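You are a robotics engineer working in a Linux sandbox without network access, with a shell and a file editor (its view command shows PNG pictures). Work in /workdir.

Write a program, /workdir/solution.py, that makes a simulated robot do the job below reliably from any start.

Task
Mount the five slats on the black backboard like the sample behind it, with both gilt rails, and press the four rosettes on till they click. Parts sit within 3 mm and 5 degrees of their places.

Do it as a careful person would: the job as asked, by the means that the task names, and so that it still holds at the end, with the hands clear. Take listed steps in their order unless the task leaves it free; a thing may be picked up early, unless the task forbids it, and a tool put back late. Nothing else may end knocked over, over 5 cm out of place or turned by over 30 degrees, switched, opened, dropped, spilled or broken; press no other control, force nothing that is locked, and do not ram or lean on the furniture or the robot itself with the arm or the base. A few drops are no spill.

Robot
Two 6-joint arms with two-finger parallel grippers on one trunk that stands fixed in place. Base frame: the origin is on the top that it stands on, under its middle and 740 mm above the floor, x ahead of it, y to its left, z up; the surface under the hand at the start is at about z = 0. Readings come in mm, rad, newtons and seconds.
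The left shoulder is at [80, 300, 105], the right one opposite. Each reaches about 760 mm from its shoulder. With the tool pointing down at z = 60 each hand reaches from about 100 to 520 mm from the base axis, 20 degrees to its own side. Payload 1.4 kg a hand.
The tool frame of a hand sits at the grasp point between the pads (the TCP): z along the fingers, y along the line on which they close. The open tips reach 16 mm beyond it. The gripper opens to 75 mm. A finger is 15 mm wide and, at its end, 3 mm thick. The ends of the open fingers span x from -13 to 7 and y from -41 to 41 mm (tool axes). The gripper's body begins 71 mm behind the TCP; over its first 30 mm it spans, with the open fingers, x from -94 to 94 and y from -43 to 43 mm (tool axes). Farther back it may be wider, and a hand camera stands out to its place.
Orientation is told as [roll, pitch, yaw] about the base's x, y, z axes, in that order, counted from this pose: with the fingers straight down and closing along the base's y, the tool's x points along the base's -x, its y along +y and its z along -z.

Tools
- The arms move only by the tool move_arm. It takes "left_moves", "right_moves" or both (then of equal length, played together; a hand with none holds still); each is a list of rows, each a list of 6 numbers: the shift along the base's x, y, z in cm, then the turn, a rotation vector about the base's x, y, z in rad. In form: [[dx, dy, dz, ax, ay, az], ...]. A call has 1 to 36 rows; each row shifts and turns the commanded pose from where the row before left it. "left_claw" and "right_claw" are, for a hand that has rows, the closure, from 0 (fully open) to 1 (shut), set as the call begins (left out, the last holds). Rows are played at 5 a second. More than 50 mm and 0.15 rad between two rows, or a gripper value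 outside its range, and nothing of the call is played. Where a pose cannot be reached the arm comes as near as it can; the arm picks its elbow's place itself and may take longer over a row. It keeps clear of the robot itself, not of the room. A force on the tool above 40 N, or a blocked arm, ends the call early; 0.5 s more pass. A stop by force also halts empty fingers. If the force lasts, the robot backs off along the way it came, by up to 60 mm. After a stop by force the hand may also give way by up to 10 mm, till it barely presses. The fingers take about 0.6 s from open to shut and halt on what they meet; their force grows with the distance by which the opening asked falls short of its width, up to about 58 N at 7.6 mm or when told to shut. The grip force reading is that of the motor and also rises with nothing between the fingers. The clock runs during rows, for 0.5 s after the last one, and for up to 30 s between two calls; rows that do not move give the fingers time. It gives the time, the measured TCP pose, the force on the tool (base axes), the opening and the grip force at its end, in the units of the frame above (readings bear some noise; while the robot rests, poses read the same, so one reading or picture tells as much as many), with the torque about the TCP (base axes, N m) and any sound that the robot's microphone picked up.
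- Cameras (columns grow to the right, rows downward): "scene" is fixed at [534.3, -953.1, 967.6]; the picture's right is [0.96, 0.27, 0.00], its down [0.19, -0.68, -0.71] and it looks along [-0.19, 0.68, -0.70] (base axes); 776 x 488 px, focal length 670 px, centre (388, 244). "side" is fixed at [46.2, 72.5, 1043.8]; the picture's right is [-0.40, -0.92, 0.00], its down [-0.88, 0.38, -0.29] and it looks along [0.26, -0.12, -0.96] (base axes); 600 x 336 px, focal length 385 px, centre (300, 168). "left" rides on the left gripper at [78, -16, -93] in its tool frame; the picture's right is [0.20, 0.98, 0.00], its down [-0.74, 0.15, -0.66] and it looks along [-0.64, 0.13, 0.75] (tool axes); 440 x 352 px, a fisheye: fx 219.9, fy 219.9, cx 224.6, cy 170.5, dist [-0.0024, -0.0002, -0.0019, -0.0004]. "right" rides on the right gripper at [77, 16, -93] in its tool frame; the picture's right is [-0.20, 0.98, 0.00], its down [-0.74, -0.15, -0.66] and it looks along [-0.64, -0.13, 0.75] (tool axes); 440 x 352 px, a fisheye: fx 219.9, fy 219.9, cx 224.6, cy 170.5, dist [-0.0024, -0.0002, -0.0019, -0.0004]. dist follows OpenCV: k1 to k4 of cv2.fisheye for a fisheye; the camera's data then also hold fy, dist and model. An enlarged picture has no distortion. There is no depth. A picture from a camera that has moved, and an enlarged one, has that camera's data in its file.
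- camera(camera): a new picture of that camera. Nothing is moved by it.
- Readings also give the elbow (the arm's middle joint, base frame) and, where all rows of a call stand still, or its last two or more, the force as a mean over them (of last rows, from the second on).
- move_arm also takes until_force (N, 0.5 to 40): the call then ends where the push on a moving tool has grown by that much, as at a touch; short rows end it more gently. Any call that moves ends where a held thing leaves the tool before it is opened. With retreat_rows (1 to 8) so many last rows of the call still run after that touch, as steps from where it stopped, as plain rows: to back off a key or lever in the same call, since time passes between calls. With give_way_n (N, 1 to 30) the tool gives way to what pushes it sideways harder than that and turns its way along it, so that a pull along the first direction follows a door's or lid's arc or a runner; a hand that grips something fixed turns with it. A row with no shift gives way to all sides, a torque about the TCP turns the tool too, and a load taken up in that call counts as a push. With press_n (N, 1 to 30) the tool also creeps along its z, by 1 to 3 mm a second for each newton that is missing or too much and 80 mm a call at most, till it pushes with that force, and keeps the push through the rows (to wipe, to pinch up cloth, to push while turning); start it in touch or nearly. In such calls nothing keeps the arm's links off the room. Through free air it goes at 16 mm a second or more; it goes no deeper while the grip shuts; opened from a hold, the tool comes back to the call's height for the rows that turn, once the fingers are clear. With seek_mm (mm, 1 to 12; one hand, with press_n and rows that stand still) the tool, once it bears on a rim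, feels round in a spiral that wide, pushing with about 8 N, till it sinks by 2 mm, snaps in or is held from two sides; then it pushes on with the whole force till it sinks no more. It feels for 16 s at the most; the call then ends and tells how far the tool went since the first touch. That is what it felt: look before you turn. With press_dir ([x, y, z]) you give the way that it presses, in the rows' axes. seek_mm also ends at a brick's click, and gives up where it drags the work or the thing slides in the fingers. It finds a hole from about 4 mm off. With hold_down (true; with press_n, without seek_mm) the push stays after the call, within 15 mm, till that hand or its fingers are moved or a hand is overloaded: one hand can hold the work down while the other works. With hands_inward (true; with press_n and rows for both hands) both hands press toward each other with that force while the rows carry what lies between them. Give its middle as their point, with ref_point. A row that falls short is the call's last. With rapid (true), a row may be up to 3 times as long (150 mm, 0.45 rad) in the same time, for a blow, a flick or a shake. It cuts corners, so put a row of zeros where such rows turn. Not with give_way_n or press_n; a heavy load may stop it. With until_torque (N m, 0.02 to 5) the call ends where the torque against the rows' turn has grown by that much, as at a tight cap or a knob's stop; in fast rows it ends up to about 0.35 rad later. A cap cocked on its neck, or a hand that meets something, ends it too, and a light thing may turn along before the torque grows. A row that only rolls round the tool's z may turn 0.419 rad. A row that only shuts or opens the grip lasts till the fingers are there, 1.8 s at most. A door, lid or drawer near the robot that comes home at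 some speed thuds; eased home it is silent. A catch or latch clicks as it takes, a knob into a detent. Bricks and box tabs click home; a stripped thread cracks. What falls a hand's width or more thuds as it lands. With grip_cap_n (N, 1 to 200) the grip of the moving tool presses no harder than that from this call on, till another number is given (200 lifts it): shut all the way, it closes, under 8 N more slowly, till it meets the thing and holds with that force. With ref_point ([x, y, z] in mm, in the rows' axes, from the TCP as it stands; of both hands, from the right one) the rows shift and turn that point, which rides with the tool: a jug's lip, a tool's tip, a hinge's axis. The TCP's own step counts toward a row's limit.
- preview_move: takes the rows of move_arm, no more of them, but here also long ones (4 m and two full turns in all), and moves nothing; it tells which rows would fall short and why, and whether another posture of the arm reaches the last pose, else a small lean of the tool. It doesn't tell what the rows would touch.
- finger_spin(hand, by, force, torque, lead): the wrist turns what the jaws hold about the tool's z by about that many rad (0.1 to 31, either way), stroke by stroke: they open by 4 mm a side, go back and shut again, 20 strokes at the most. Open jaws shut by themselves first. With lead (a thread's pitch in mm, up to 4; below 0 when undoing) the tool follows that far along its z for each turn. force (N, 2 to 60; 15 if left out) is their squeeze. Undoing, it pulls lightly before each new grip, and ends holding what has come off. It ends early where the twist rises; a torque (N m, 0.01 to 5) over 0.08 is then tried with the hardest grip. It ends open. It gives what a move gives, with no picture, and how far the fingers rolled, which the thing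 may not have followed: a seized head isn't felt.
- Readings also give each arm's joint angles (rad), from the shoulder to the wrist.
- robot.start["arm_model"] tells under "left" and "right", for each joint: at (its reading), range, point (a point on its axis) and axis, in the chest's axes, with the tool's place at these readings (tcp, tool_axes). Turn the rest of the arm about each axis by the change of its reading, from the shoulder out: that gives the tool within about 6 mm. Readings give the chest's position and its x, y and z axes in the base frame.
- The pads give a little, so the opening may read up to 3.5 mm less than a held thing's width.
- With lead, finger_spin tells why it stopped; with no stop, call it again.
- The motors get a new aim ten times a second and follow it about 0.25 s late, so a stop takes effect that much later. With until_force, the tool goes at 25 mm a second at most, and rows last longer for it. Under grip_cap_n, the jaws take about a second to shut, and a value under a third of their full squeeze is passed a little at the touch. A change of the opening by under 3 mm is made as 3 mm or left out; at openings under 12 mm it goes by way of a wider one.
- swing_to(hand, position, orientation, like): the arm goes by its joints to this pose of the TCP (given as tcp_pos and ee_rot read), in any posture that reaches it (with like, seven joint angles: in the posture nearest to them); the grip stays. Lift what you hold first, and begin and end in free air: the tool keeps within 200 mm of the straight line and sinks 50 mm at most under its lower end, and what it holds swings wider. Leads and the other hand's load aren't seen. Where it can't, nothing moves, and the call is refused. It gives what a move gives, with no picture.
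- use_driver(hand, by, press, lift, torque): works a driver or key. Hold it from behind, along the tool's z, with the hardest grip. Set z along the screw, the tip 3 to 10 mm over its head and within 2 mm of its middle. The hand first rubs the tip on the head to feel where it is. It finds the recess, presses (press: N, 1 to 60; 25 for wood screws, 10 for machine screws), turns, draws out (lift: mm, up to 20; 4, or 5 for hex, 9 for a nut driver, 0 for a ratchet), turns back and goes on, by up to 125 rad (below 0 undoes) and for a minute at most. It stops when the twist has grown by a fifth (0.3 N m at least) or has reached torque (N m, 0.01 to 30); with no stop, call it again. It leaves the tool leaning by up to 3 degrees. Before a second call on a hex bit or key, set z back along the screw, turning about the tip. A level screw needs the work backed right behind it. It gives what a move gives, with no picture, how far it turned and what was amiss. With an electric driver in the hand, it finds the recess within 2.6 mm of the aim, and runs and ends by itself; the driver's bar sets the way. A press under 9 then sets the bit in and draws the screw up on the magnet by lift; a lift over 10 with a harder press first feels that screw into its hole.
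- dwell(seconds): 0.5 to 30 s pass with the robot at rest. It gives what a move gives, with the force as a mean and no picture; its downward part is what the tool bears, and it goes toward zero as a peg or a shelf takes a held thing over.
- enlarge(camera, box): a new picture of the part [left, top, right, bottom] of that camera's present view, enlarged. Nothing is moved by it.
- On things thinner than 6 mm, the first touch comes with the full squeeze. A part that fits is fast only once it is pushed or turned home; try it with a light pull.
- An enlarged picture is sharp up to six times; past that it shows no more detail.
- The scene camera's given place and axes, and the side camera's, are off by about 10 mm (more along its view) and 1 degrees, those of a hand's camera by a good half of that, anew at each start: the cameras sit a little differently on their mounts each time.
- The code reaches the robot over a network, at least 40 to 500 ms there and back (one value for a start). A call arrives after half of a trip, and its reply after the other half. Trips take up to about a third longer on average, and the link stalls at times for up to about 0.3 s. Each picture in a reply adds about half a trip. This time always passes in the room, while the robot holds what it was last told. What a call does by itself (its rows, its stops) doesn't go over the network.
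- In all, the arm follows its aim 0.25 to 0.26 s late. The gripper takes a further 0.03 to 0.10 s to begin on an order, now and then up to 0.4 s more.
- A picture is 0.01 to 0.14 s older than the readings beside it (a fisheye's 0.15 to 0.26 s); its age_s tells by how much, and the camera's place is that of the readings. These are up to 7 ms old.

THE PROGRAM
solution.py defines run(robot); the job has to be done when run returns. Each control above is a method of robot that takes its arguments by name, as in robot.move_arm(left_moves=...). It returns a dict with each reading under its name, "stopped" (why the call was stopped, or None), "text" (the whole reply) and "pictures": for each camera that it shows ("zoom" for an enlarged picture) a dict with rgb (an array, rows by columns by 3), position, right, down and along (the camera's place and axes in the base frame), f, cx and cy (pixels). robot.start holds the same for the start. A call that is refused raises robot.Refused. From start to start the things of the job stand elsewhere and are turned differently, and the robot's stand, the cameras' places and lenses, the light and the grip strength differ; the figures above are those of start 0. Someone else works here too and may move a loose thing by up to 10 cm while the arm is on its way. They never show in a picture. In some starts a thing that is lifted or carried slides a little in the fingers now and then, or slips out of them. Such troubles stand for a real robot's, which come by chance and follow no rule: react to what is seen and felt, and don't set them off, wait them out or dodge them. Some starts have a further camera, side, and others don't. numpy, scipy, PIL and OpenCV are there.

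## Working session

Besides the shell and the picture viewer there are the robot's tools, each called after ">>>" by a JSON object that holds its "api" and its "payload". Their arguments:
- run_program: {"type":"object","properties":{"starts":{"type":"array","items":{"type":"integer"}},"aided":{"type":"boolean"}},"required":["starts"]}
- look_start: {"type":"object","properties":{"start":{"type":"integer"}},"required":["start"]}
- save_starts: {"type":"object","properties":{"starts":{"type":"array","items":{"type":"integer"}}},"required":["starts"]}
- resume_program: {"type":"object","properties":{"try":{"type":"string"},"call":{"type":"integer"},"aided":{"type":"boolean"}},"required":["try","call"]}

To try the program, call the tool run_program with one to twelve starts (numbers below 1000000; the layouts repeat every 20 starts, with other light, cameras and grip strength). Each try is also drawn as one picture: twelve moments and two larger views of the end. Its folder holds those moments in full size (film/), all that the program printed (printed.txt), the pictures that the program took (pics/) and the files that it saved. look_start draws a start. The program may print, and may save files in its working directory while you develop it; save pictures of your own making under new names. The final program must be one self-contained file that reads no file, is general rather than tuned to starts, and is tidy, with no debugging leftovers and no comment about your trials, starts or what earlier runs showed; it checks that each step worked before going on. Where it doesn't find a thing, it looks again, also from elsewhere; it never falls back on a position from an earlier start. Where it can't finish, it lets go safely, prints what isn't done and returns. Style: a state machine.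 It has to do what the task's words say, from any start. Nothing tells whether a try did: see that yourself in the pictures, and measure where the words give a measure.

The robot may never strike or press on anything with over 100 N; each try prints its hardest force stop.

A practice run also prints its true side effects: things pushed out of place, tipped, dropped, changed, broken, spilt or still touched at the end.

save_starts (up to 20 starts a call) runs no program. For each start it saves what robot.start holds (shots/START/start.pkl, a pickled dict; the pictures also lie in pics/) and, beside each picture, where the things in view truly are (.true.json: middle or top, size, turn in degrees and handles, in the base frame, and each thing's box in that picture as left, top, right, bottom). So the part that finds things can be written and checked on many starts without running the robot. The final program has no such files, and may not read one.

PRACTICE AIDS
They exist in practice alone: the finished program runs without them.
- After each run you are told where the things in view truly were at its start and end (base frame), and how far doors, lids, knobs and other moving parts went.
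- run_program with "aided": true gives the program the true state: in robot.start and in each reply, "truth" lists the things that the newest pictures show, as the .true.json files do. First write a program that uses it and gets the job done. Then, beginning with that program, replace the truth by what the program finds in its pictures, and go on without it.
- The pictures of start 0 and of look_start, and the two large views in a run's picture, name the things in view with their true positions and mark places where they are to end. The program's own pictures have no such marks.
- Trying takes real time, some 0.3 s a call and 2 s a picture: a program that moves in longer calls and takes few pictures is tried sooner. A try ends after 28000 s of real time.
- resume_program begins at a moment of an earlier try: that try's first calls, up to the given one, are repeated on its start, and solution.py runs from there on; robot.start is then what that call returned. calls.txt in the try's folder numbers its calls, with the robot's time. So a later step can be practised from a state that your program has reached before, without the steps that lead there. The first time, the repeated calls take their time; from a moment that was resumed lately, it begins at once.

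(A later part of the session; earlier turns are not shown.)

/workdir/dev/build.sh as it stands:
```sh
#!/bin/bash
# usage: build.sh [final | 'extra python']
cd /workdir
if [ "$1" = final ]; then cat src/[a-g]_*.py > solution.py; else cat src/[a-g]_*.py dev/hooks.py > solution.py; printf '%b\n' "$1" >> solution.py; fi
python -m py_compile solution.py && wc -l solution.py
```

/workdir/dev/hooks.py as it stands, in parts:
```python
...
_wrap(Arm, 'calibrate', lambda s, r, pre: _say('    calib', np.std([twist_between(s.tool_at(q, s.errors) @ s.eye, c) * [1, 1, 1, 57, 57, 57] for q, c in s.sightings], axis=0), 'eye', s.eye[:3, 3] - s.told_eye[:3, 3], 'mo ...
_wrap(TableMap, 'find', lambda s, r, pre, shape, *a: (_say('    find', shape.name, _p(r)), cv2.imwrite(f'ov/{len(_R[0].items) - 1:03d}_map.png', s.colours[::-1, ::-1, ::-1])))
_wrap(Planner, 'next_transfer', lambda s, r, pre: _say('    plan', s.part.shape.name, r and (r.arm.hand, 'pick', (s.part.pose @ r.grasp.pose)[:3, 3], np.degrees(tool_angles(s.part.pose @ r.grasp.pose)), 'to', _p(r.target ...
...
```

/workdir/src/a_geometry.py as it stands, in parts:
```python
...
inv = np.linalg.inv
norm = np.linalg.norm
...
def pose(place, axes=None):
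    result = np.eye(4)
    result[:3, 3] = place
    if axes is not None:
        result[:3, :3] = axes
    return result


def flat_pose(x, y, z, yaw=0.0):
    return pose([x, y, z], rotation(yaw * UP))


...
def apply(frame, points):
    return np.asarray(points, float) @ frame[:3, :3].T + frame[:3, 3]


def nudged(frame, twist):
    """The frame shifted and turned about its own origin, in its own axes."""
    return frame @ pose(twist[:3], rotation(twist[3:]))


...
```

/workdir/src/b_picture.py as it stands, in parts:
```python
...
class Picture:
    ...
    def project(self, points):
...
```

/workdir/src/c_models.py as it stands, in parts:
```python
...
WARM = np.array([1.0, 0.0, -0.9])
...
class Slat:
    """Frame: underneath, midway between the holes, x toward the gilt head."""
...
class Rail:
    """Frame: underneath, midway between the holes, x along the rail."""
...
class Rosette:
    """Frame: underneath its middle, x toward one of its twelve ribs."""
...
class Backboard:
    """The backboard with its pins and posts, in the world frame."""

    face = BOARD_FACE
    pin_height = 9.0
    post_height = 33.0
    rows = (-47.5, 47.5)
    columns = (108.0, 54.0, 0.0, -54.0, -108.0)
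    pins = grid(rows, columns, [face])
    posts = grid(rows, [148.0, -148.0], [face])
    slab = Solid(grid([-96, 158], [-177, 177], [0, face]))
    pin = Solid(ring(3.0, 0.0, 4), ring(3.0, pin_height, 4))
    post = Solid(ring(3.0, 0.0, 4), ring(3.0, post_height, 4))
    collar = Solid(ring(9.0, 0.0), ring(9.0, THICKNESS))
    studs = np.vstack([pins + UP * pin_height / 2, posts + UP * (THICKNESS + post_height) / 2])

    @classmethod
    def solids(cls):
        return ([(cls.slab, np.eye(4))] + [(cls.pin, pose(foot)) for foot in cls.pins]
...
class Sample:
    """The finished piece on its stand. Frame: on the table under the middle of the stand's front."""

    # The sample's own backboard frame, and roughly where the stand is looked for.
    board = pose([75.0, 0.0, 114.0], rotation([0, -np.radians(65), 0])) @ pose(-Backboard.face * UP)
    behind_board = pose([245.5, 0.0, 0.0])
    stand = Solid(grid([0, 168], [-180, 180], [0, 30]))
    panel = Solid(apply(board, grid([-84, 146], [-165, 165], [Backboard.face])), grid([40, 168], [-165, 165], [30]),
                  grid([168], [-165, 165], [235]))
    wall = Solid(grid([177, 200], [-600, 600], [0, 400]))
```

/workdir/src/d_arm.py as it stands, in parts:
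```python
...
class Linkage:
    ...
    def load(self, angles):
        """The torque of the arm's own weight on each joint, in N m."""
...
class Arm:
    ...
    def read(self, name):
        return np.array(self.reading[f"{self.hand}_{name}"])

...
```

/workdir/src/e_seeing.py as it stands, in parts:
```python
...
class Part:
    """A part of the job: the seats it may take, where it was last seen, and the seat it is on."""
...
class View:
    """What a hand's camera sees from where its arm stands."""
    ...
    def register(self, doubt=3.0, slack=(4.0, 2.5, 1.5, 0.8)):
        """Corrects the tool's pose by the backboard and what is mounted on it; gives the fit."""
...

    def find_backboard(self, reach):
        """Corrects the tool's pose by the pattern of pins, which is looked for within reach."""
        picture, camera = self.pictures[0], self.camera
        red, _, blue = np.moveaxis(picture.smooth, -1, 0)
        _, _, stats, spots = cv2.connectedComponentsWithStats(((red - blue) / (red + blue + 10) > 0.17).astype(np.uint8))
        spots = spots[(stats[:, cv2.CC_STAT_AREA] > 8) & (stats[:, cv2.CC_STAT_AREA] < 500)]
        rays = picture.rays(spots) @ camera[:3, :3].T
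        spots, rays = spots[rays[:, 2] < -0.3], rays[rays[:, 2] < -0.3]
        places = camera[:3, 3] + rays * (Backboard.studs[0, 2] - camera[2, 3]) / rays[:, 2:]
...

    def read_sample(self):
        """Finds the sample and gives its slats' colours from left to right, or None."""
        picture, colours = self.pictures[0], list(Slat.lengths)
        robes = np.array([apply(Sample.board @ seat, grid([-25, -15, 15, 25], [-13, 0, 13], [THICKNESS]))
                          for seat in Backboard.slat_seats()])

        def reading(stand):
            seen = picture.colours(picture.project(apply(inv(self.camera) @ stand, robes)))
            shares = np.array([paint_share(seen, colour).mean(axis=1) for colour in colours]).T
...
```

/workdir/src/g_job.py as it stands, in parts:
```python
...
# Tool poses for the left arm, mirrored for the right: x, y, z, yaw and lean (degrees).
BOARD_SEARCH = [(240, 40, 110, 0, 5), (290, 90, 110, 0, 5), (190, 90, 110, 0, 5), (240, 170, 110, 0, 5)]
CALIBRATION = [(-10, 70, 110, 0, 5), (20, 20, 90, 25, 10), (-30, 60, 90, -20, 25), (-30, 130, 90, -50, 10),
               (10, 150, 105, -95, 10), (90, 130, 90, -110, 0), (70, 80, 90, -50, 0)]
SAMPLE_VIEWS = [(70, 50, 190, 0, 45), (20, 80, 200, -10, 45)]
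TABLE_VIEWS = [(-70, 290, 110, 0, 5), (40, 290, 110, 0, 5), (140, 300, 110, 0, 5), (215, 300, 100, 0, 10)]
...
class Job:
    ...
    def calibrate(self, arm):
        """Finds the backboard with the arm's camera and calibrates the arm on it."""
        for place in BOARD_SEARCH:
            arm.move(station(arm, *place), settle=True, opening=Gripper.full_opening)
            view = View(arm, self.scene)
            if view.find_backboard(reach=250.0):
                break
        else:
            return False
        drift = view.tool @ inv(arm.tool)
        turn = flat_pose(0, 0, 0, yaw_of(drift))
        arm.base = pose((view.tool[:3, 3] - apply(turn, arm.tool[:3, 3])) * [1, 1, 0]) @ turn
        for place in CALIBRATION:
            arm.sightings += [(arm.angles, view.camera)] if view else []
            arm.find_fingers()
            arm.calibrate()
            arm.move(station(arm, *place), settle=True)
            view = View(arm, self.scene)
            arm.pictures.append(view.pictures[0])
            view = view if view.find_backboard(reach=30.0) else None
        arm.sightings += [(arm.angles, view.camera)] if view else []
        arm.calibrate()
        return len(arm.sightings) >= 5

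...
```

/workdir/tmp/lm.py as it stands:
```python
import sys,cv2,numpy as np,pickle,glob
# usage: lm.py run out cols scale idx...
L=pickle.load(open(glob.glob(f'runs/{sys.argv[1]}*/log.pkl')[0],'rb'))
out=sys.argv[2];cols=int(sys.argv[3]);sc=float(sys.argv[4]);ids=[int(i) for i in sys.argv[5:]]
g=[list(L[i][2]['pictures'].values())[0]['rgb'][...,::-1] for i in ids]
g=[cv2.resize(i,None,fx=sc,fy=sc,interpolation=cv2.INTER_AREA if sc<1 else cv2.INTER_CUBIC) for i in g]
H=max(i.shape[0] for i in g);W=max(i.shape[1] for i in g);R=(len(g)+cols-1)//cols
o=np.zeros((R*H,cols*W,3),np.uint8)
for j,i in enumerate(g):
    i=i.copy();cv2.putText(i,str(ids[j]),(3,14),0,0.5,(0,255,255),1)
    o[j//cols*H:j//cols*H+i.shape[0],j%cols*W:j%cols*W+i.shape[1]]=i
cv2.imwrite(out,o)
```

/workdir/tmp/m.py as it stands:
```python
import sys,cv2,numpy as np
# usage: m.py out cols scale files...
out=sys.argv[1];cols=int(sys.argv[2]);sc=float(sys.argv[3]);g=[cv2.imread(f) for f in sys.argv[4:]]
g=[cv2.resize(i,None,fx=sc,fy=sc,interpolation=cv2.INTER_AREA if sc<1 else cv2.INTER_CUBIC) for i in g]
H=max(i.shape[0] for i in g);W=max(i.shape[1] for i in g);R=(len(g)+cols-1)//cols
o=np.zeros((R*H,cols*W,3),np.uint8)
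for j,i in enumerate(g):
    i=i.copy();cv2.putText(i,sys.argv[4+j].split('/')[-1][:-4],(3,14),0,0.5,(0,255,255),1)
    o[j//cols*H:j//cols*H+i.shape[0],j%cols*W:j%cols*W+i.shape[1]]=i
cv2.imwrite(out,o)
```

```bash
cd /workdir; cat runs/006*/trace.txt; ls runs/006*/ov; python tmp/lm.py 006 tmp/a.png 4 1 $(python -c "
import pickle
L=pickle.load(open('runs/006_start17/log.pkl','rb'));print(*[i for i,x in enumerate(L) if x[0]=='camera'])")
```

```text
[0 0s] SURVEY 
[1 2s]    mv l 3 {'left_claw': 0.0} [396.7, 296.2, 112.7] w 75.0 F [0.1, -0.11, 0.11]  
[2 3s]    mv r 3 {'right_claw': 0.0} [398.8, -296.1, 119.6] w 75.0 F [-0.16, 0.08, -0.34]  
[3 10s]    mv l 29 {'left_claw': 0.0} [241.3, 40.2, 110.1] w 75.0 F [-0.04, -0.07, 0.48]  
[4 10s]       fit 1 0.56 141
[4 10s]     register True [-1.04 -1.   -1.49] [ 0.87 -1.07  0.12]
[4 10s]     board True [-248.66    3.8    -9.75] [ 0.19 -1.47  0.67]
[4 10s]       fit 2 0.89 93
[4 10s]     calib [0. 0. 0. 0. 0. 0.] eye [-1.45  0.71  9.42] mount [0.02 0.   0.07] base [-255.4     1.     -0.28   -0.     -0.02    0.74]
[5 16s]    mv l 19 {} [240.5, 67.5, 109.3] w 75.0 F [1.31, -1.41, 0.23]  
[6 16s]       fit 3 0.62 139
[6 16s]     register True [ 0.11  0.18 -1.1 ] [ 0.18 -0.13  0.03]
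[6 16s]     board True [2.29 0.84 0.66] [ 0.2  -0.33 -0.04]
[6 16s]       fit 4 0.92 96
[6 16s]     calib [0.06 0.17 0.15 0.02 0.01 0.02] eye [-1.37  0.67  9.42] mount [ 0.03  0.04 -0.06] base [-257.28   11.8     0.02    0.02   -0.03    0.06]
[7 22s]    mv l 23 {} [270.7, 17.6, 90.7] w 75.0 F [-0.64, 0.96, -0.6]  
[8 22s]     board False [0. 0. 0.] [-0. -0.  0.]
[8 22s]       fit 5 0.93 97
[8 22s]     calib [0.06 0.17 0.15 0.02 0.01 0.02] eye [-1.38  0.67  9.45] mount [ 0.03  0.04 -0.07] base [-257.3    11.82    0.02    0.02   -0.03    0.06]
[9 30s]    mv l 27 {} [221.1, 58.6, 84.7] w 75.0 F [0.23, -0.71, 0.57]  
[10 30s]     board False [0. 0. 0.] [-0.  0. -0.]
[10 30s]       fit 6 0.93 97
[10 30s]     calib [0.05 0.17 0.15 0.02 0.01 0.02] eye [-1.36  0.69  9.44] mount [ 0.03  0.04 -0.07] base [-257.3    11.79    0.02    0.02   -0.03    0.06]
[11 36s]    mv l 24 {} [218.5, 126.3, 86.7] w 75.0 F [-0.06, 0.01, 0.13]  
[12 36s]     board False [0. 0. 0.] [0. 0. 0.]
[12 36s]       fit 7 0.93 97
[12 36s]     calib [0.05 0.17 0.15 0.02 0.01 0.02] eye [-1.39  0.67  9.42] mount [ 0.03  0.04 -0.06] base [-257.35   11.83    0.02    0.02   -0.03    0.06]
[13 44s]    mv l 26 {} [259.5, 144.3, 100.6] w 75.0 F [0.17, 0.08, 0.05]  
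[14 44s]     board False [0. 0. 0.] [ 0. -0. -0.]
[14 44s]       fit 8 0.93 97
[14 44s]     calib [0.05 0.17 0.15 0.02 0.01 0.02] eye [-1.38  0.63  9.48] mount [ 0.03  0.04 -0.07] base [-257.34   11.87    0.02    0.02   -0.03    0.06]
[15 50s]    mv l 22 {} [339.6, 124.2, 88.6] w 75.0 F [1.68, -0.99, 0.72]  
[16 50s]     board False [0. 0. 0.] [-0. -0.  0.]
[16 50s]       fit 9 0.93 97
[16 50s]     calib [0.05 0.17 0.15 0.02 0.01 0.02] eye [-1.39  0.61  9.53] mount [ 0.03  0.04 -0.07] base [-257.33   11.87    0.03    0.02   -0.03    0.06]
[17 58s]    mv l 29 {} [318.8, 76.2, 92.7] w 75.0 F [0.16, -0.15, 0.1]  
[18 58s]       fit 10 0.59 122
[18 58s]     register True [ 0.32 -0.02 -0.39] [0.5  0.04 0.16]
[18 58s]     board True [2.16 0.21 4.09] [ 0.08 -0.26  0.06]
[18 58s]     calib [0.14 0.41 0.07 0.01 0.05 0.01] eye [-1.39  0.61  9.53] mount [ 1.4   1.45 -0.28] base [-253.86    5.75   -0.07    0.11   -0.12    0.1 ]
004_001.jpg
004_002.jpg
006_003.jpg
006_004.jpg
008_005.jpg
010_006.jpg
012_007.jpg
014_008.jpg
016_009.jpg
018_010.jpg
```

View /workdir/tmp/a.png

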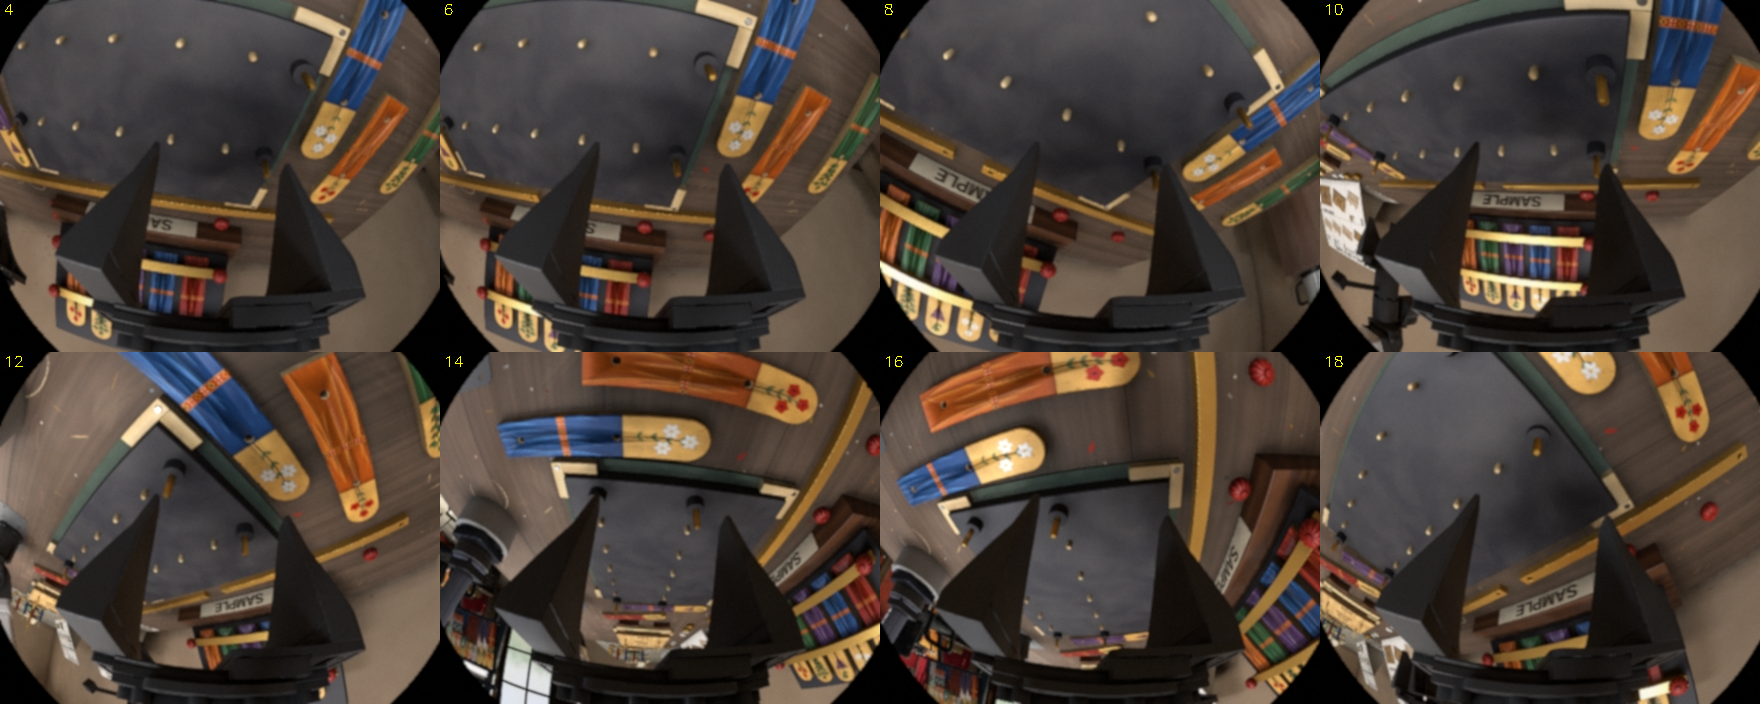

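```bash
cd /workdir; python tmp/m.py tmp/a.png 2 1 runs/006*/ov/004_001.jpg runs/006*/ov/004_002.jpg; python - <<'E'
import pickle,cv2,numpy as np
L=pickle.load(open('runs/006_start17/log.pkl','rb'))
o=[]
for i in (4,8,10,14):
    im=cv2.GaussianBlur(L[i][2]['pictures']['left']['rgb'].astype('f4'),(0,0),.6)
    w=im[...,0]-.9*im[...,2]
    th=w-cv2.morphologyEx(w,cv2.MORPH_OPEN,cv2.getStructuringElement(cv2.MORPH_ELLIPSE,(17,17)))
    o.append(np.vstack([np.clip((im[...,0]-im[...,2])/(im[...,0]+im[...,2]+10)*600,0,255),np.clip(th*5,0,255)]))
a=cv2.imread('tmp/a.png');b=cv2.cvtColor(np.hstack(o).astype('u1'),cv2.COLOR_GRAY2BGR)
cv2.imwrite('tmp/a.png',np.vstack([a,b]))
E
```

```text
(no output)
```

View /workdir/tmp/a.png

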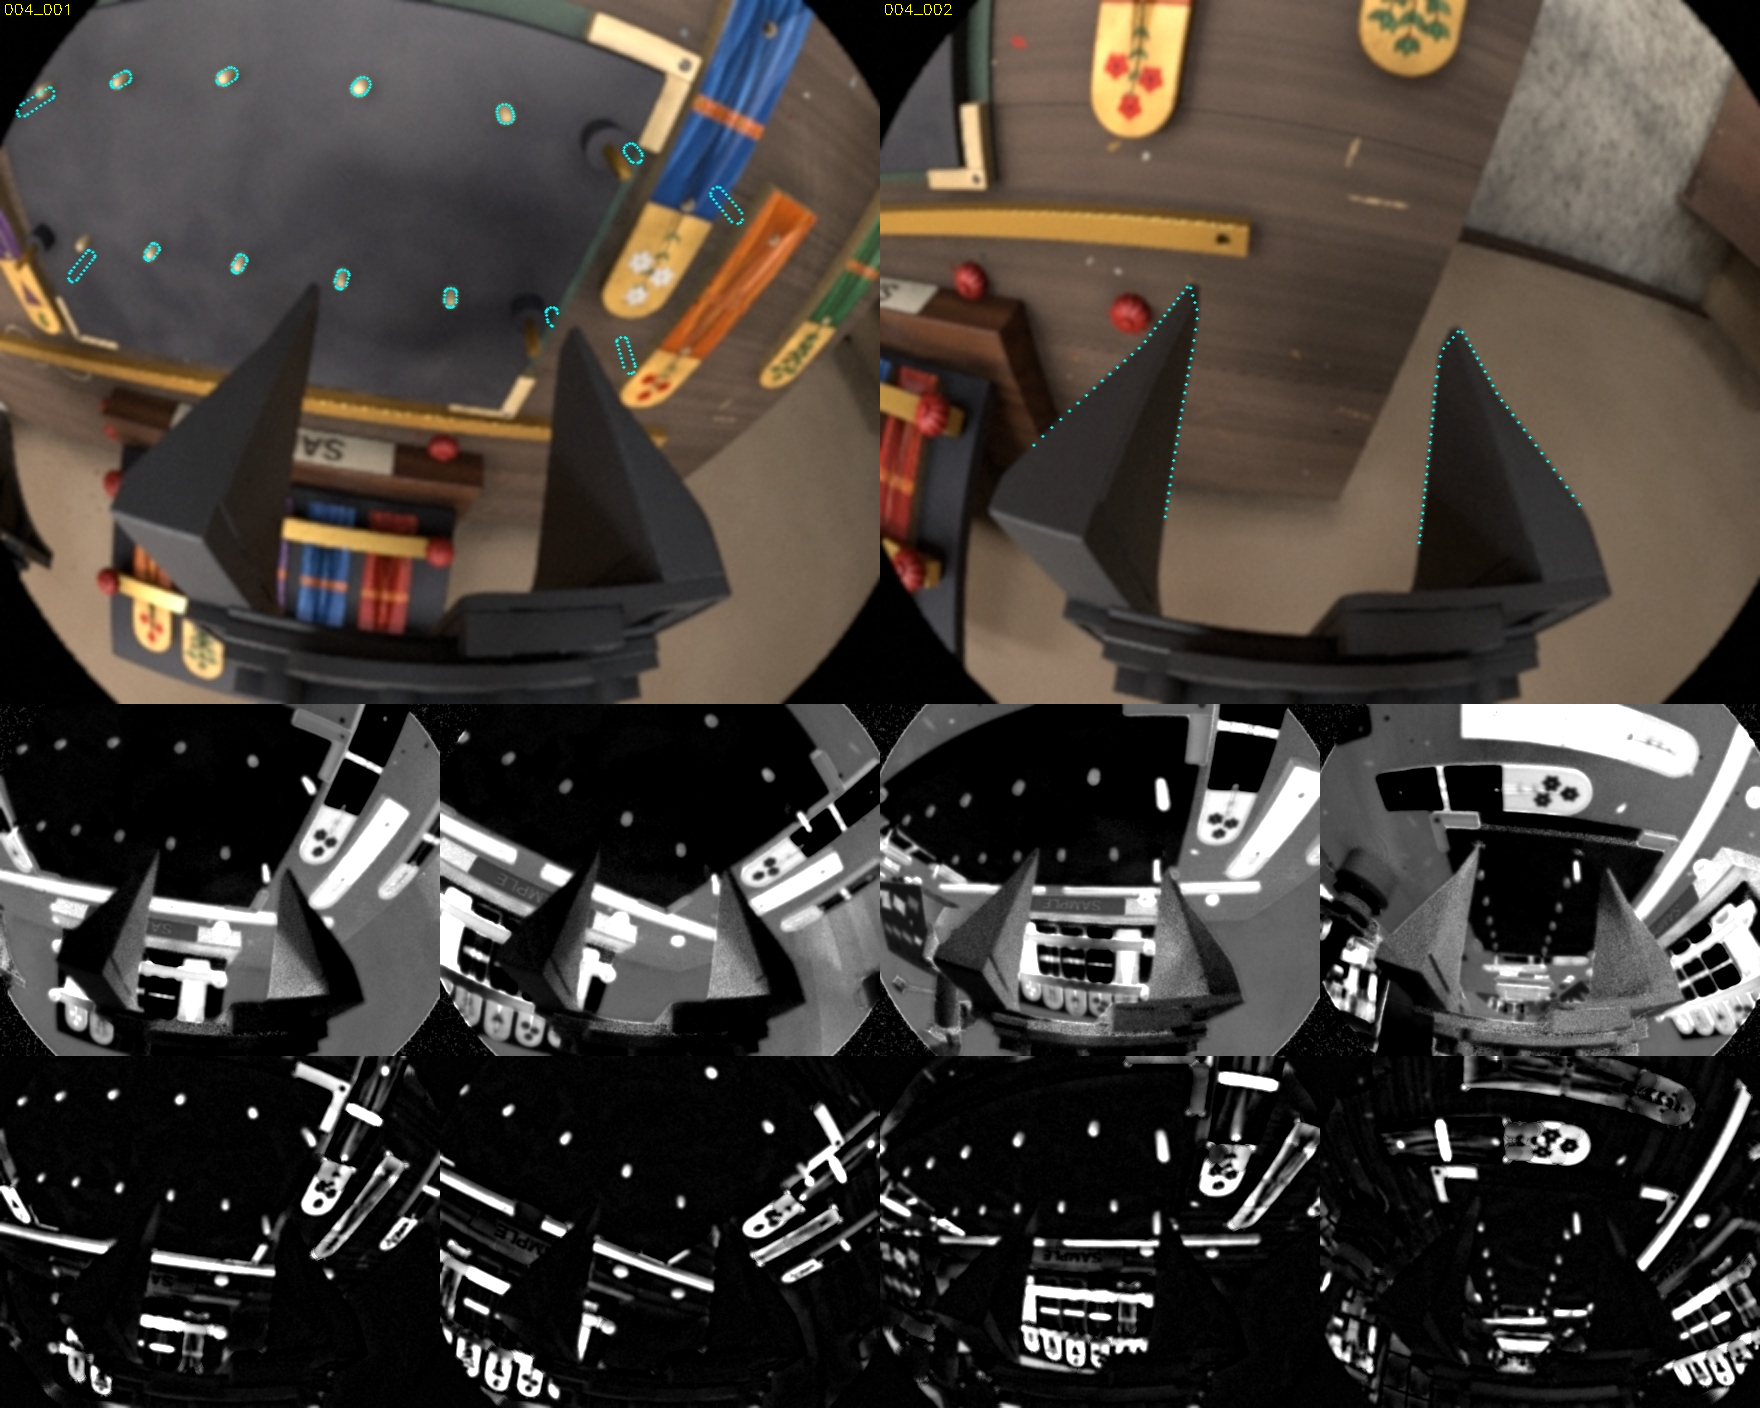

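```bash
cd /workdir; python - <<'E'
s=open('/workdir/src/e_seeing.py').read()
a=s.index("    def find_backboard");b=s.index("    def read_sample")
s=s[:a]+'''    def stud_spots(self):
        """The pixels of small warm spots on a grey ground."""
        colours = self.pictures[0].smooth
        spots = cv2.morphologyEx((colours @ WARM).astype(np.float32), cv2.MORPH_TOPHAT, np.ones((17, 17))) > 13
        warmth = (colours[..., 0] - colours[..., 2]) / (colours[..., 0] + colours[..., 2] + 10)
        grey = cv2.blur((np.abs(warmth) < 0.11).astype(np.float32), (21, 21))
        _, _, stats, middles = cv2.connectedComponentsWithStats(spots.astype(np.uint8))
        area = stats[:, cv2.CC_STAT_AREA]
        return middles[(area > 5) & (area < 500) & (grey[tuple(middles.astype(int).T[::-1])] > 0.4)]

    def find_backboard(self, reach):
        """Corrects the tool's pose by the pattern of pins, which is looked for within reach."""
        picture, camera, spots = self.pictures[0], self.camera, self.stud_spots()
        rays = picture.rays(spots) @ camera[:3, :3].T
        spots, rays = spots[rays[:, 2] < -0.3], rays[rays[:, 2] < -0.3]
        places = camera[:3, 3] + rays * (Backboard.studs[0, 2] - camera[2, 3]) / rays[:, 2:]

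        def gaps(board):
            return picture.project(apply(inv(camera) @ board, Backboard.studs))[:, None] - spots

        def agreement(board, tolerance=3.5):
            return np.exp(-(norm(gaps(board), axis=2).min(axis=1) / tolerance) ** 2).sum()

        def refined(board):
            twist = np.zeros(6)
            for gate in (14, 9, 5):
                apart = norm(gaps(nudged(board, twist)), axis=2)
                near = np.flatnonzero(apart.min(axis=1) < gate)
                pairs = near, apart[near].argmin(axis=1)
                twist = least_squares(lambda x: np.r_[gaps(nudged(board, x))[pairs].ravel(), x / [15, 15, 10, .06, .06, .1]],
                                      twist, loss="soft_l1", max_nfev=10).x
            return nudged(board, twist)

        guesses = [pose(place) @ flat_pose(0, 0, 0, yaw) @ pose(-pin) for place in places
                   for pin in Backboard.studs[:len(Backboard.pins)] for yaw in (-0.08, 0.0, 0.08)]
        guesses = sorted((board for board in guesses if norm(board[:3, 3]) < reach), key=lambda board: -agreement(board, 10))
        if not guesses:
            return False
        board = max(map(refined, guesses[:12]), key=agreement)
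        neighbours = [refined(board @ pose([0, step, 0])) for step in (54, -54) if reach > 54]
        board, *others = sorted([board] + neighbours, key=agreement, reverse=True)
        if agreement(board) < (max(agreement(others[0]) + 1.2, 7.5) if others else 4.5):
            return False
        self.tool = inv(board) @ self.tool
        return self.register(doubt=10.0)

'''+s[b:]
open('/workdir/src/e_seeing.py','w').write(s)
s=open('/workdir/src/g_job.py').read()
a=s.index("BOARD_SEARCH =");b=s.index("SAMPLE_VIEWS =")
s=s[:a]+'''BOARD_SEARCH = [(250, 20, 110, 0, 5), (280, -30, 100, 0, 5), (280, 100, 110, 0, 5), (200, 60, 110, 0, 5)]
CALIBRATION = [(0, 90, 110, 0, 5), (30, 30, 90, 30, 10), (0, 50, 100, -15, 28), (10, 20, 90, -50, 10),
               (0, 30, 105, -95, 12), (45, 60, 88, -118, 0), (55, 90, 90, -50, 0)]
'''+s[b:]
open('/workdir/src/g_job.py','w').write(s)
E
cat > dev/off.py <<'E'
# offline helpers: rebuild views from a run's log
import pickle,glob,types,sys,time
for f in sorted(glob.glob('/workdir/src/[a-g]_*.py')): exec(open(f).read())
np.set_printoptions(precision=2,suppress=True,linewidth=220)
def rundir(run): return glob.glob(f'/workdir/runs/{run}_*')[0]
class Replay:
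    def __init__(s,run):
        s.dir=rundir(run);s.L=pickle.load(open(s.dir+'/log.pkl','rb'));s.start=pickle.load(open(s.dir+'/start.pkl','rb'));s.i=0
    def camera(s,camera): return s.L[s.i][2]
    def enlarge(s,camera,box): s.i+=1;return s.L[s.i][2]
    def job(s,i=10**9):
        job=Job(s);fs=[f for f in sorted(glob.glob(s.dir+'/job_*.pkl'),key=lambda f:int(f.split('_')[-2])) if int(f.split('_')[-2])<=i]
        if fs:
            d=pickle.load(open(fs[-1],'rb'))
            for a,v in zip(job.arms,d['arms']): vars(a).update(v)
            job.scene.sample=d['sample']
            job.scene.parts=[Part(Slat(n.split()[0]) if 'slat' in n else Rail() if 'rail' in n else Rosette(),*rest) for n,*rest in d['parts']]
        return job
    def view(s,job,i):
        h=s.L[i][1]['camera'];a=job.arms[h=='right'];s.i=i
        a.reading=[r for n,k,r in s.L[:i] if h+'_tcp_pos' in r][-1]
        return View(a,job.scene)
def P(M): return None if M is None else np.r_[M[:3,3],np.degrees(Rotation.from_matrix(M[:3,:3]).as_euler('xyz'))]
def draw(p,pts,sc=2,gain=1.2):
    im=cv2.resize(np.clip(p.rgb*gain,0,255).astype('u1'),None,fx=sc,fy=sc,interpolation=cv2.INTER_CUBIC)
    for u in p.project(pts):
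        if np.abs(u).max()<3000: cv2.circle(im,tuple(np.round(((u+.5)*sc-.5)*8).astype(int)),7,(0,255,255),-1,cv2.LINE_AA,3)
    return im
E
cat > tmp/b1.py <<'E'
exec(open('dev/off.py').read())
R=Replay('006');job=R.job()
for i in range(4,19,2):
    v=R.view(job,i);t=v.tool;t0=time.time();print(i,len(v.stud_spots()),v.find_backboard(500),P(t@inv(v.tool)),round(time.time()-t0,1))
E
python tmp/b1.py; sed -i 's/find_backboard(reach=250.0)/find_backboard(reach=500.0)/' src/g_job.py; dev/build.sh "def _STOP(job,name,nxt): return name=='choose'"
```

```text
4 16 True [244.92 -58.17  10.1   -0.26   1.53  -0.58] 0.2
6 17 True [243.87 -59.17  10.39  -0.41   1.68  -0.56] 0.2
8 15 False [ 0. -0.  0.  0.  0.  0.] 0.2
10 23 True [242.45 -56.76   5.37   0.29   1.48  -0.8 ] 0.2
12 15 True [240.98 -60.75   9.87  -0.63   1.98  -0.95] 0.2
14 25 True [239.69 -61.38  12.72  -1.32   2.4   -0.8 ] 0.2
16 19 True [240.9  -61.77  14.89  -1.49   2.52  -0.38] 0.2
18 19 True [243.67 -60.15  14.15  -1.27   1.61  -0.55] 0.2
1512 solution.py
```

>>> {"api": "run_program", "payload": {"starts": [17]}}

```text
start 17: the program ran to its end; ended at 161 s after 54 calls; force stops 0; side effects: none; picture: runs/007_start17/film.png
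truly, at the start (base frame, mm): small red slat middle [231.0, -394.0, 6.0], turned -70.0 degrees; small blue slat middle [196.0, 143.0, 6.0], turned -88.0 degrees; small purple slat middle [308.0, -286.0, 6.0], turned -85.0 degrees; small green slat middle [232.0, 307.0, 6.0], turned -86.0 degrees; small orange slat middle [284.0, 206.0, 6.0], turned -92.0 degrees; gilt rail middle [429.0, 104.0, 6.0], turned -88.0 degrees; gilt rail middle [449.0, -257.0, 6.0], turned -86.0 degrees; red rosette middle [477.0, 79.0, 9.0], turned -27.0 degrees; red rosette middle [484.0, 199.0, 9.0], turned 80.0 degrees; red rosette middle [532.0, -265.0, 9.0], turned -66.0 degrees; red rosette middle [588.0, -286.0, 9.0], turned 97.0 degrees; brass thumb nut middle [414.0, -478.0, 8.0], turned 90.0 degrees; medium butterfly key middle [319.0, -477.0, 11.0], turned -86.0 degrees; brass thumb nut middle [414.0, -541.0, 8.0], turned 90.0 degrees; large butterfly key middle [214.0, -477.0, 11.0], turned -95.0 degrees; black backboard middle [279.0, -62.0, 29.0], turned -90.0 degrees
truly, at the end (base frame, mm): small red slat middle [231.0, -394.0, 6.0], turned -70.0 degrees; small blue slat middle [196.0, 143.0, 6.0], turned -88.0 degrees; small purple slat middle [308.0, -286.0, 6.0], turned -85.0 degrees; small green slat middle [232.0, 307.0, 6.0], turned -86.0 degrees; small orange slat middle [284.0, 206.0, 6.0], turned -92.0 degrees; gilt rail middle [429.0, 104.0, 6.0], turned -88.0 degrees; gilt rail middle [449.0, -257.0, 6.0], turned -86.0 degrees; red rosette middle [477.0, 79.0, 9.0], turned -27.0 degrees; red rosette middle [484.0, 199.0, 9.0], turned 80.0 degrees; red rosette middle [532.0, -265.0, 9.0], turned -66.0 degrees; red rosette middle [588.0, -286.0, 9.0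], turned 97.0 degrees; large butterfly key middle [214.0, -477.0, 11.0], turned -95.0 degrees; medium butterfly key middle [319.0, -477.0, 11.0], turned -86.0 degrees; pale batten middle [264.0, -543.0, 9.0], turned -89.0 degrees; brass thumb nut middle [414.0, -478.0, 8.0], turned 90.0 degrees; thick white washer middle [424.0, -603.0, 4.0], turned 90.0 degrees
[ WARN:0@115.058] global loadsave.cpp:1063 imwrite_ Unsupported depth image for selected encoder is fallbacked to CV_8U.
```

```bash
cd /workdir; grep -v ' mv \|register' runs/007*/trace.txt | cut -c1-200; ls runs/007*/ov | tr '\n' ' '; python - <<'E'
import cv2,glob,numpy as np
m=cv2.imread(glob.glob('runs/007*/ov/*map.png')[0]);m=cv2.resize(m,None,fx=3,fy=3,interpolation=cv2.INTER_CUBIC)
s=cv2.imread(sorted(glob.glob('runs/007*/ov/020_*.jpg'))[0])
cv2.imwrite('tmp/a.png',np.hstack([np.clip(m*1.3,0,255).astype('u1'),s[:m.shape[0]]]))
E
```

```text
[0 0s] SURVEY 
[4 10s]       fit 1 0.93 208
[4 10s]     board True [-248.37   57.31   -9.79] [-0.17 -1.67  0.61]
[4 10s]       fit 2 0.89 93
[4 10s]     calib [0. 0. 0. 0. 0. 0.] eye [-1.45  0.71  9.42] mount [0.03 0.01 0.09] base [-255.25   56.75   -0.37   -0.01   -0.01    0.7 ]
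[6 16s]       fit 3 0.93 220
[6 16s]     board True [0.92 0.17 1.49] [ 0.44 -0.71  0.01]
[6 16s]       fit 4 0.9 94
[6 16s]     calib [0.22 0.18 0.02 0.06 0.1  0.09] eye [-1.41  0.7   9.34] mount [0.03 0.05 0.01] base [-254.35   60.82   -0.31    0.02   -0.02    0.01]
[8 22s]       fit 5 0.97 145
[8 22s]     board True [ 0.78  0.02 -1.18] [-0.16 -0.27  0.02]
[8 22s]       fit 6 0.88 92
[8 22s]     calib [0.22 0.12 0.14 0.06 0.09 0.1 ] eye [-1.42  0.72  9.4 ] mount [ 0.45 -0.72 -0.01] base [-256.55   62.53   -0.1     0.05   -0.05    0.17]
[10 30s]       fit 7 0.85 220
[10 30s]     board True [-1.11  1.96 -2.06] [ 0.2  -0.01 -0.19]
[10 30s]       fit 8 0.9 94
[10 30s]     calib [0.16 0.2  0.19 0.08 0.1  0.11] eye [-1.25  0.8   9.55] mount [ 0.43 -1.02 -0.95] base [-253.74   63.6     0.59    0.13   -0.29   -0.05]
[12 37s]       fit 9 0.89 173
[12 37s]     board True [ 2.98  1.79 -0.54] [ 0.09 -0.18  0.15]
[12 37s]       fit 10 0.92 96
[12 37s]     calib [0.42 0.16 0.22 0.06 0.13 0.1 ] eye [-1.22  0.78  9.58] mount [ 2.06 -0.06 -2.16] base [-254.46   61.49    0.67    0.24   -0.3     0.4 ]
[14 44s]       fit 11 0.98 201
[14 44s]     board True [-1.16  0.28 -0.59] [ 0.02 -0.33 -0.  ]
[14 44s]       fit 12 0.93 97
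[14 44s]     calib [0.57 0.26 0.2  0.07 0.12 0.11] eye [-1.33  0.74  9.66] mount [ 1.79 -0.42 -1.78] base [-254.14   62.36    0.43    0.26   -0.39    0.33]
[16 51s]       fit 13 0.84 178
[16 51s]     board True [-0.13 -0.92  1.18] [ 0.45 -0.38 -0.  ]
[16 51s]       fit 14 0.93 97
[16 51s]     calib [0.63 0.62 0.26 0.12 0.09 0.1 ] eye [-1.35  0.72  9.68] mount [ 1.54 -0.24 -2.49] base [-254.05   62.16    0.19    0.27   -0.3     0.18]
[18 60s]       fit 15 0.9 142
[18 60s]     board True [ 0.66  0.04 -0.57] [-0.32  0.28 -0.08]
[18 60s]     calib [0.6  0.62 0.31 0.12 0.15 0.1 ] eye [-1.35  0.72  9.68] mount [ 1.53 -0.23 -2.92] base [-254.7    62.47    0.41    0.1    -0.38    0.25]
[20 65s]       fit 16 0.87 326
[20 65s]     sample ['red', 'blue', 'purple', 'green', 'orange'] [236.54   2.01   0.     0.     0.    -0.28]
[31 91s]       fit 17 0.91 237
[31 91s]     board True [-252.48   69.83   -4.41] [ 0.97 -1.21  0.07]
[31 91s]       fit 18 0.79 82
[31 91s]     calib [0. 0. 0. 0. 0. 0.] eye [1.06 2.91 1.75] mount [ 0.02 -0.02  0.11] base [-256.73   62.34   -0.45    0.02   -0.     -0.09]
[33 98s]       fit 19 0.92 221
[33 98s]     board True [0.36 1.12 1.49] [ 0.37 -0.14 -0.06]
[33 98s]       fit 20 0.86 89
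[33 98s]     calib [0.29 0.06 0.14 0.02 0.03 0.01] eye [1.15 2.77 1.66] mount [ 0.06 -0.02  0.11] base [-254.97   61.95   -0.48   -0.04   -0.1     0.11]
[35 105s]       fit 21 0.87 145
[35 105s]     board True [0.38 0.44 0.48] [ 0.17  0.03 -0.06]
[35 105s]       fit 22 0.88 92
[35 105s]     calib [0.28 0.18 0.21 0.05 0.03 0.03] eye [1.22 2.73 1.64] mount [0.49 0.2  0.17] base [-254.47   61.28   -0.83   -0.01   -0.18    0.14]
[37 112s]       fit 23 0.95 246
[37 112s]     board True [-1.55 -2.24 -3.51] [-0.72  0.34  0.28]
[37 112s]       fit 24 0.92 96
[37 112s]     calib [0.12 0.25 0.17 0.04 0.05 0.08] eye [1.22 2.88 1.5 ] mount [ 1.16  0.4  -0.26] base [-251.66   60.88   -0.01   -0.24   -0.57    0.1 ]
[39 119s]       fit 25 0.97 183
[39 119s]     board True [ 0.88 -0.92 -0.  ] [-0.29 -0.16 -0.07]
[39 119s]       fit 26 0.94 98
[39 119s]     calib [0.15 0.24 0.11 0.03 0.08 0.06] eye [1.21 2.87 1.51] mount [ 1.89  0.14 -0.54] base [-251.27   61.14   -0.12   -0.25   -0.64    0.09]
[41 127s]       fit 27 0.93 192
[41 127s]     board True [-0.1  -0.27 -0.44] [-0.22 -0.08  0.02]
[41 127s]       fit 28 0.94 98
[41 127s]     calib [0.16 0.21 0.13 0.05 0.07 0.05] eye [1.2  2.99 1.43] mount [ 1.9   0.2  -0.54] base [-251.12   61.01   -0.23   -0.27   -0.7     0.1 ]
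[43 133s]       fit 29 0.89 183
[43 133s]     board True [ 0.21 -0.48 -0.22] [-0.25  0.21 -0.27]
[43 133s]       fit 30 0.94 98
[43 133s]     calib [0.15 0.21 0.13 0.05 0.07 0.11] eye [1.18 3.02 1.43] mount [ 1.99  0.26 -0.62] base [-250.91   61.09   -0.46   -0.31   -0.77    0.04]
[45 141s]       fit 31 0.95 152
[45 141s]     board True [-0.31 -0.22 -0.02] [ 0.29 -0.33 -0.16]
[45 141s]     calib [0.21 0.38 0.08 0.13 0.07 0.11] eye [1.18 3.02 1.43] mount [ 2.07  0.29 -0.22] base [-251.05   61.14   -0.16   -0.36   -0.84   -0.05]
[54 161s]     find red slat [ -36. -342.    0.    0.    0.   18.]
[54 161s]     find orange slat [ 15. 270.   0.   0.   0.   0.]
[54 161s]     find blue slat [-75. 207.   0.   0.   0.   0.]
[54 161s]     find green slat [-42. 369.   0.   0.   0.   6.]
[54 161s]     find purple slat [  30. -231.    0.    0.    0.    6.]
[54 161s]     find gilt rail [180. 174.   0.   0.   0.  93.]
[54 161s]     find gilt rail [ 198. -198.    0.    0.    0.   93.]
[54 161s]     find rosette [234. 267.   0.   0.   0.   0.]
[54 161s]     find rosette [225. 153.   0.   0.   0.   0.]
[54 161s]     find rosette [ 276. -207.    0.    0.    0.    0.]
[54 161s]     find rosette [ 339. -228.    0.    0.    0.    0.]
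[54 161s] CHOOSE 
[54 161s]     plan red slat ('right', 'pick', array([ -34.  , -341.35,   18.16]), array([18., 10.,  0.]), 'to', array([  0., 108.,  20.,   0.,   0.,   0.]), array([ 0., 10.,  0.]), True, 1.1)
004_001.jpg 004_002.jpg 006_003.jpg 006_004.jpg 008_005.jpg 008_006.jpg 010_007.jpg 010_008.jpg 012_009.jpg 012_010.jpg 014_011.jpg 014_012.jpg 016_013.jpg 016_014.jpg 018_015.jpg 020_016.jpg 031_017.jpg 031_018.jpg 033_019.jpg 033_020.jpg 035_021.jpg 035_022.jpg 037_023.jpg 037_024.jpg 039_025.jpg 039_026.jpg 041_027.jpg 041_028.jpg 043_029.jpg 043_030.jpg 045_031.jpg 054_map.png 
```

View /workdir/tmp/a.png

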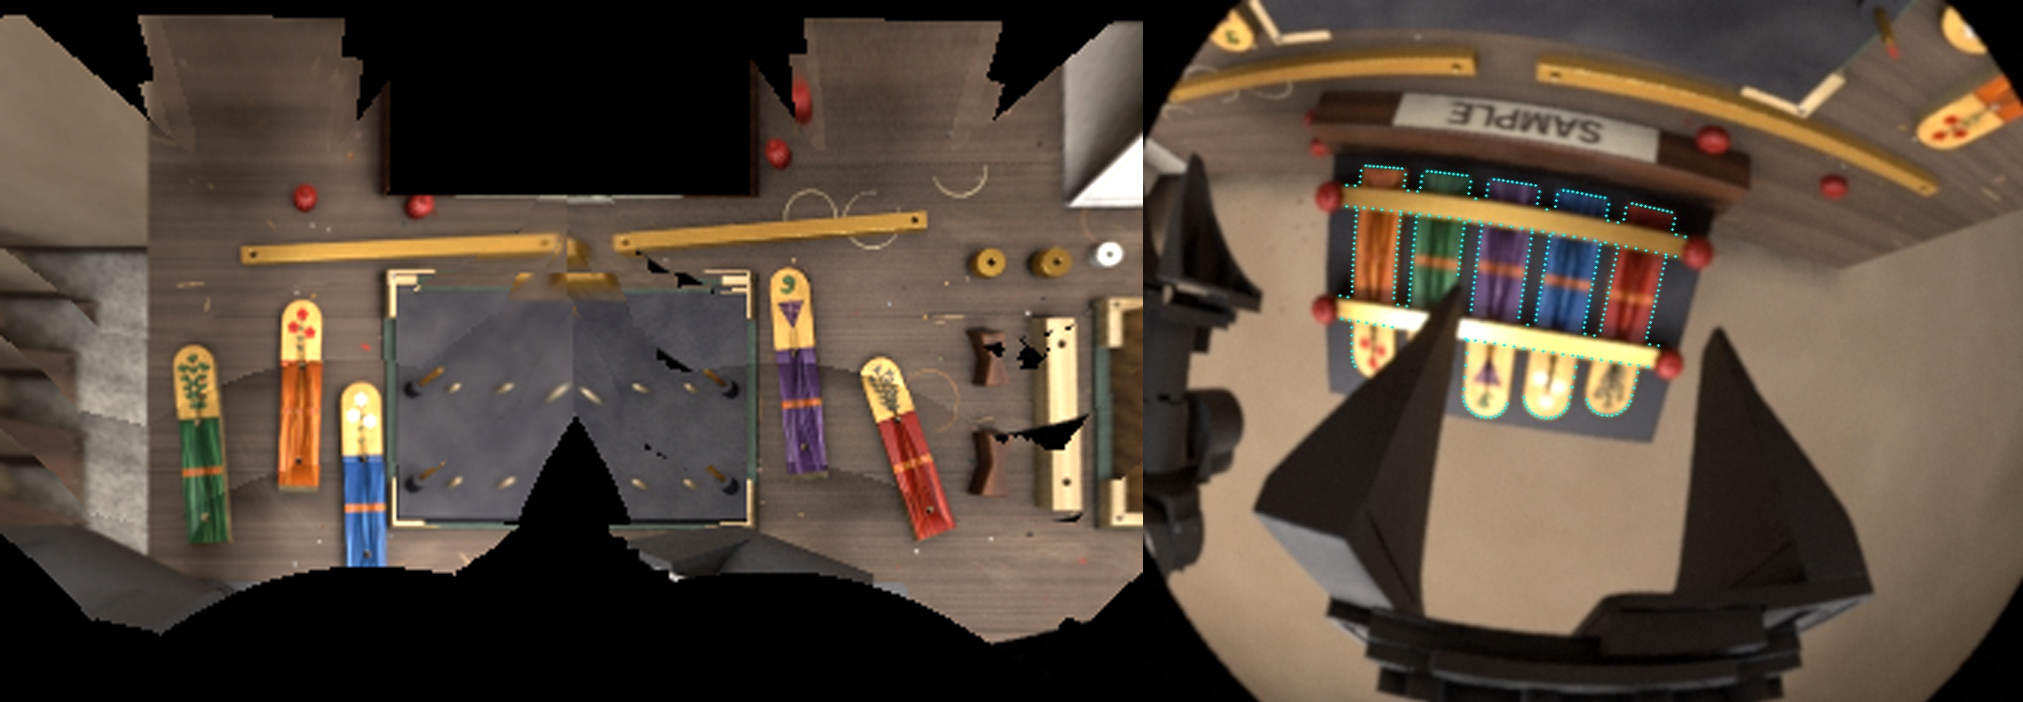

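```bash
cd /workdir; tail -3 runs/007*/calls.txt | cut -c1-200; ls runs/007*/*.pkl; sed -i "s/s.colours\[::-1, ::-1, ::-1\]/s.colours[::-1, ::-1, ::-1].astype('u1')/" dev/hooks.py; sed -i 's/^TABLE_VIEWS = .*/TABLE_VIEWS = [(-105, 300, 105, 0, 0), (20, 290, 110, 0, 5), (130, 300, 110, 0, 5), (215, 300, 100, 0, 10)]/' src/g_job.py; sed -i 's/slab = Solid(grid(\[-96, 158\]/slab = Solid(grid([-102, 152]/; s/behind_board = pose(\[245.5/behind_board = pose([238.0/' src/c_models.py;  dev/build.sh "_RESUME='/workdir/runs/007_start17/job_054_choose.pkl'\ndef _STOP(job,name,nxt): return name=='choose' and 'rail' in job.part.shape.name or max(job.tries.values())>3"
```

```text
52 157.7 s move_arm
53 158.2 s camera
54 160.9 s move_arm
runs/007_start17/job_054_choose.pkl
runs/007_start17/log.pkl
runs/007_start17/start.pkl
1513 solution.py
```

>>> {"api": "resume_program", "payload": {"try": "runs/007_start17", "call": 54}}

```text
start 17: the program ran to its end; ended at 338 s after 67 calls; force stops 1, the hardest at 52 N; side effects: none; picture: runs/008_start17/film.png
truly, at the start (base frame, mm): small red slat middle [231.0, -394.0, 6.0], turned -70.0 degrees; small blue slat middle [196.0, 143.0, 6.0], turned -88.0 degrees; small purple slat middle [308.0, -286.0, 6.0], turned -85.0 degrees; small green slat middle [232.0, 307.0, 6.0], turned -86.0 degrees; small orange slat middle [284.0, 206.0, 6.0], turned -92.0 degrees; gilt rail middle [429.0, 104.0, 6.0], turned -88.0 degrees; gilt rail middle [449.0, -257.0, 6.0], turned -86.0 degrees; red rosette middle [477.0, 79.0, 9.0], turned -27.0 degrees; red rosette middle [484.0, 199.0, 9.0], turned 80.0 degrees; red rosette middle [532.0, -265.0, 9.0], turned -66.0 degrees; red rosette middle [588.0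, -286.0, 9.0], turned 97.0 degrees; brass thumb nut middle [414.0, -478.0, 8.0], turned 90.0 degrees; medium butterfly key middle [319.0, -477.0, 11.0], turned -86.0 degrees; brass thumb nut middle [414.0, -541.0, 8.0], turned 90.0 degrees; large butterfly key middle [214.0, -477.0, 11.0], turned -95.0 degrees; black backboard middle [279.0, -62.0, 29.0], turned -90.0 degrees
truly, at the end (base frame, mm): small red slat middle [266.0, 47.0, 26.0], turned -90.0 degrees; small blue slat middle [197.0, 136.0, 6.0], turned -90.0 degrees; small purple slat middle [308.0, -286.0, 6.0], turned -85.0 degrees; small green slat middle [232.0, 307.0, 6.0], turned -86.0 degrees; small orange slat middle [267.0, -170.0, 26.0], turned -90.0 degrees; gilt rail middle [429.0, 104.0, 6.0], turned -88.0 degrees; gilt rail middle [449.0, -257.0, 6.0], turned -86.0 degrees; red rosette middle [477.0, 79.0, 9.0], turned -27.0 degrees; red rosette middle [484.0, 199.0, 9.0], turned 80.0 degrees; red rosette middle [532.0, -265.0, 9.0], turned -66.0 degrees; red rosette middle [588.0, -286.0, 9.0], turned 97.0 degrees; large butterfly key middle [214.0, -477.0, 11.0], turned -95.0 degrees; medium butterfly key middle [319.0, -477.0, 11.0], turned -86.0 degrees; pale batten middle [264.0, -543.0, 9.0], turned -89.0 degrees; brass thumb nut middle [414.0, -478.0, 8.0], turned 90.0 degrees; thick white washer middle [424.0, -603.0, 4.0], turned 90.0 degrees
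Not done: a blue slat is not mounted.
Not done: a green slat is not mounted.
Not done: a purple slat is not mounted.
Not done: a gilt rail is not mounted.
Not done: a gilt rail is not mounted.
Not done: a rosette is not mounted.
Not done: a rosette is not mounted.
Not done: a rosette is not mounted.
Not done: a rosette is not mounted.
```

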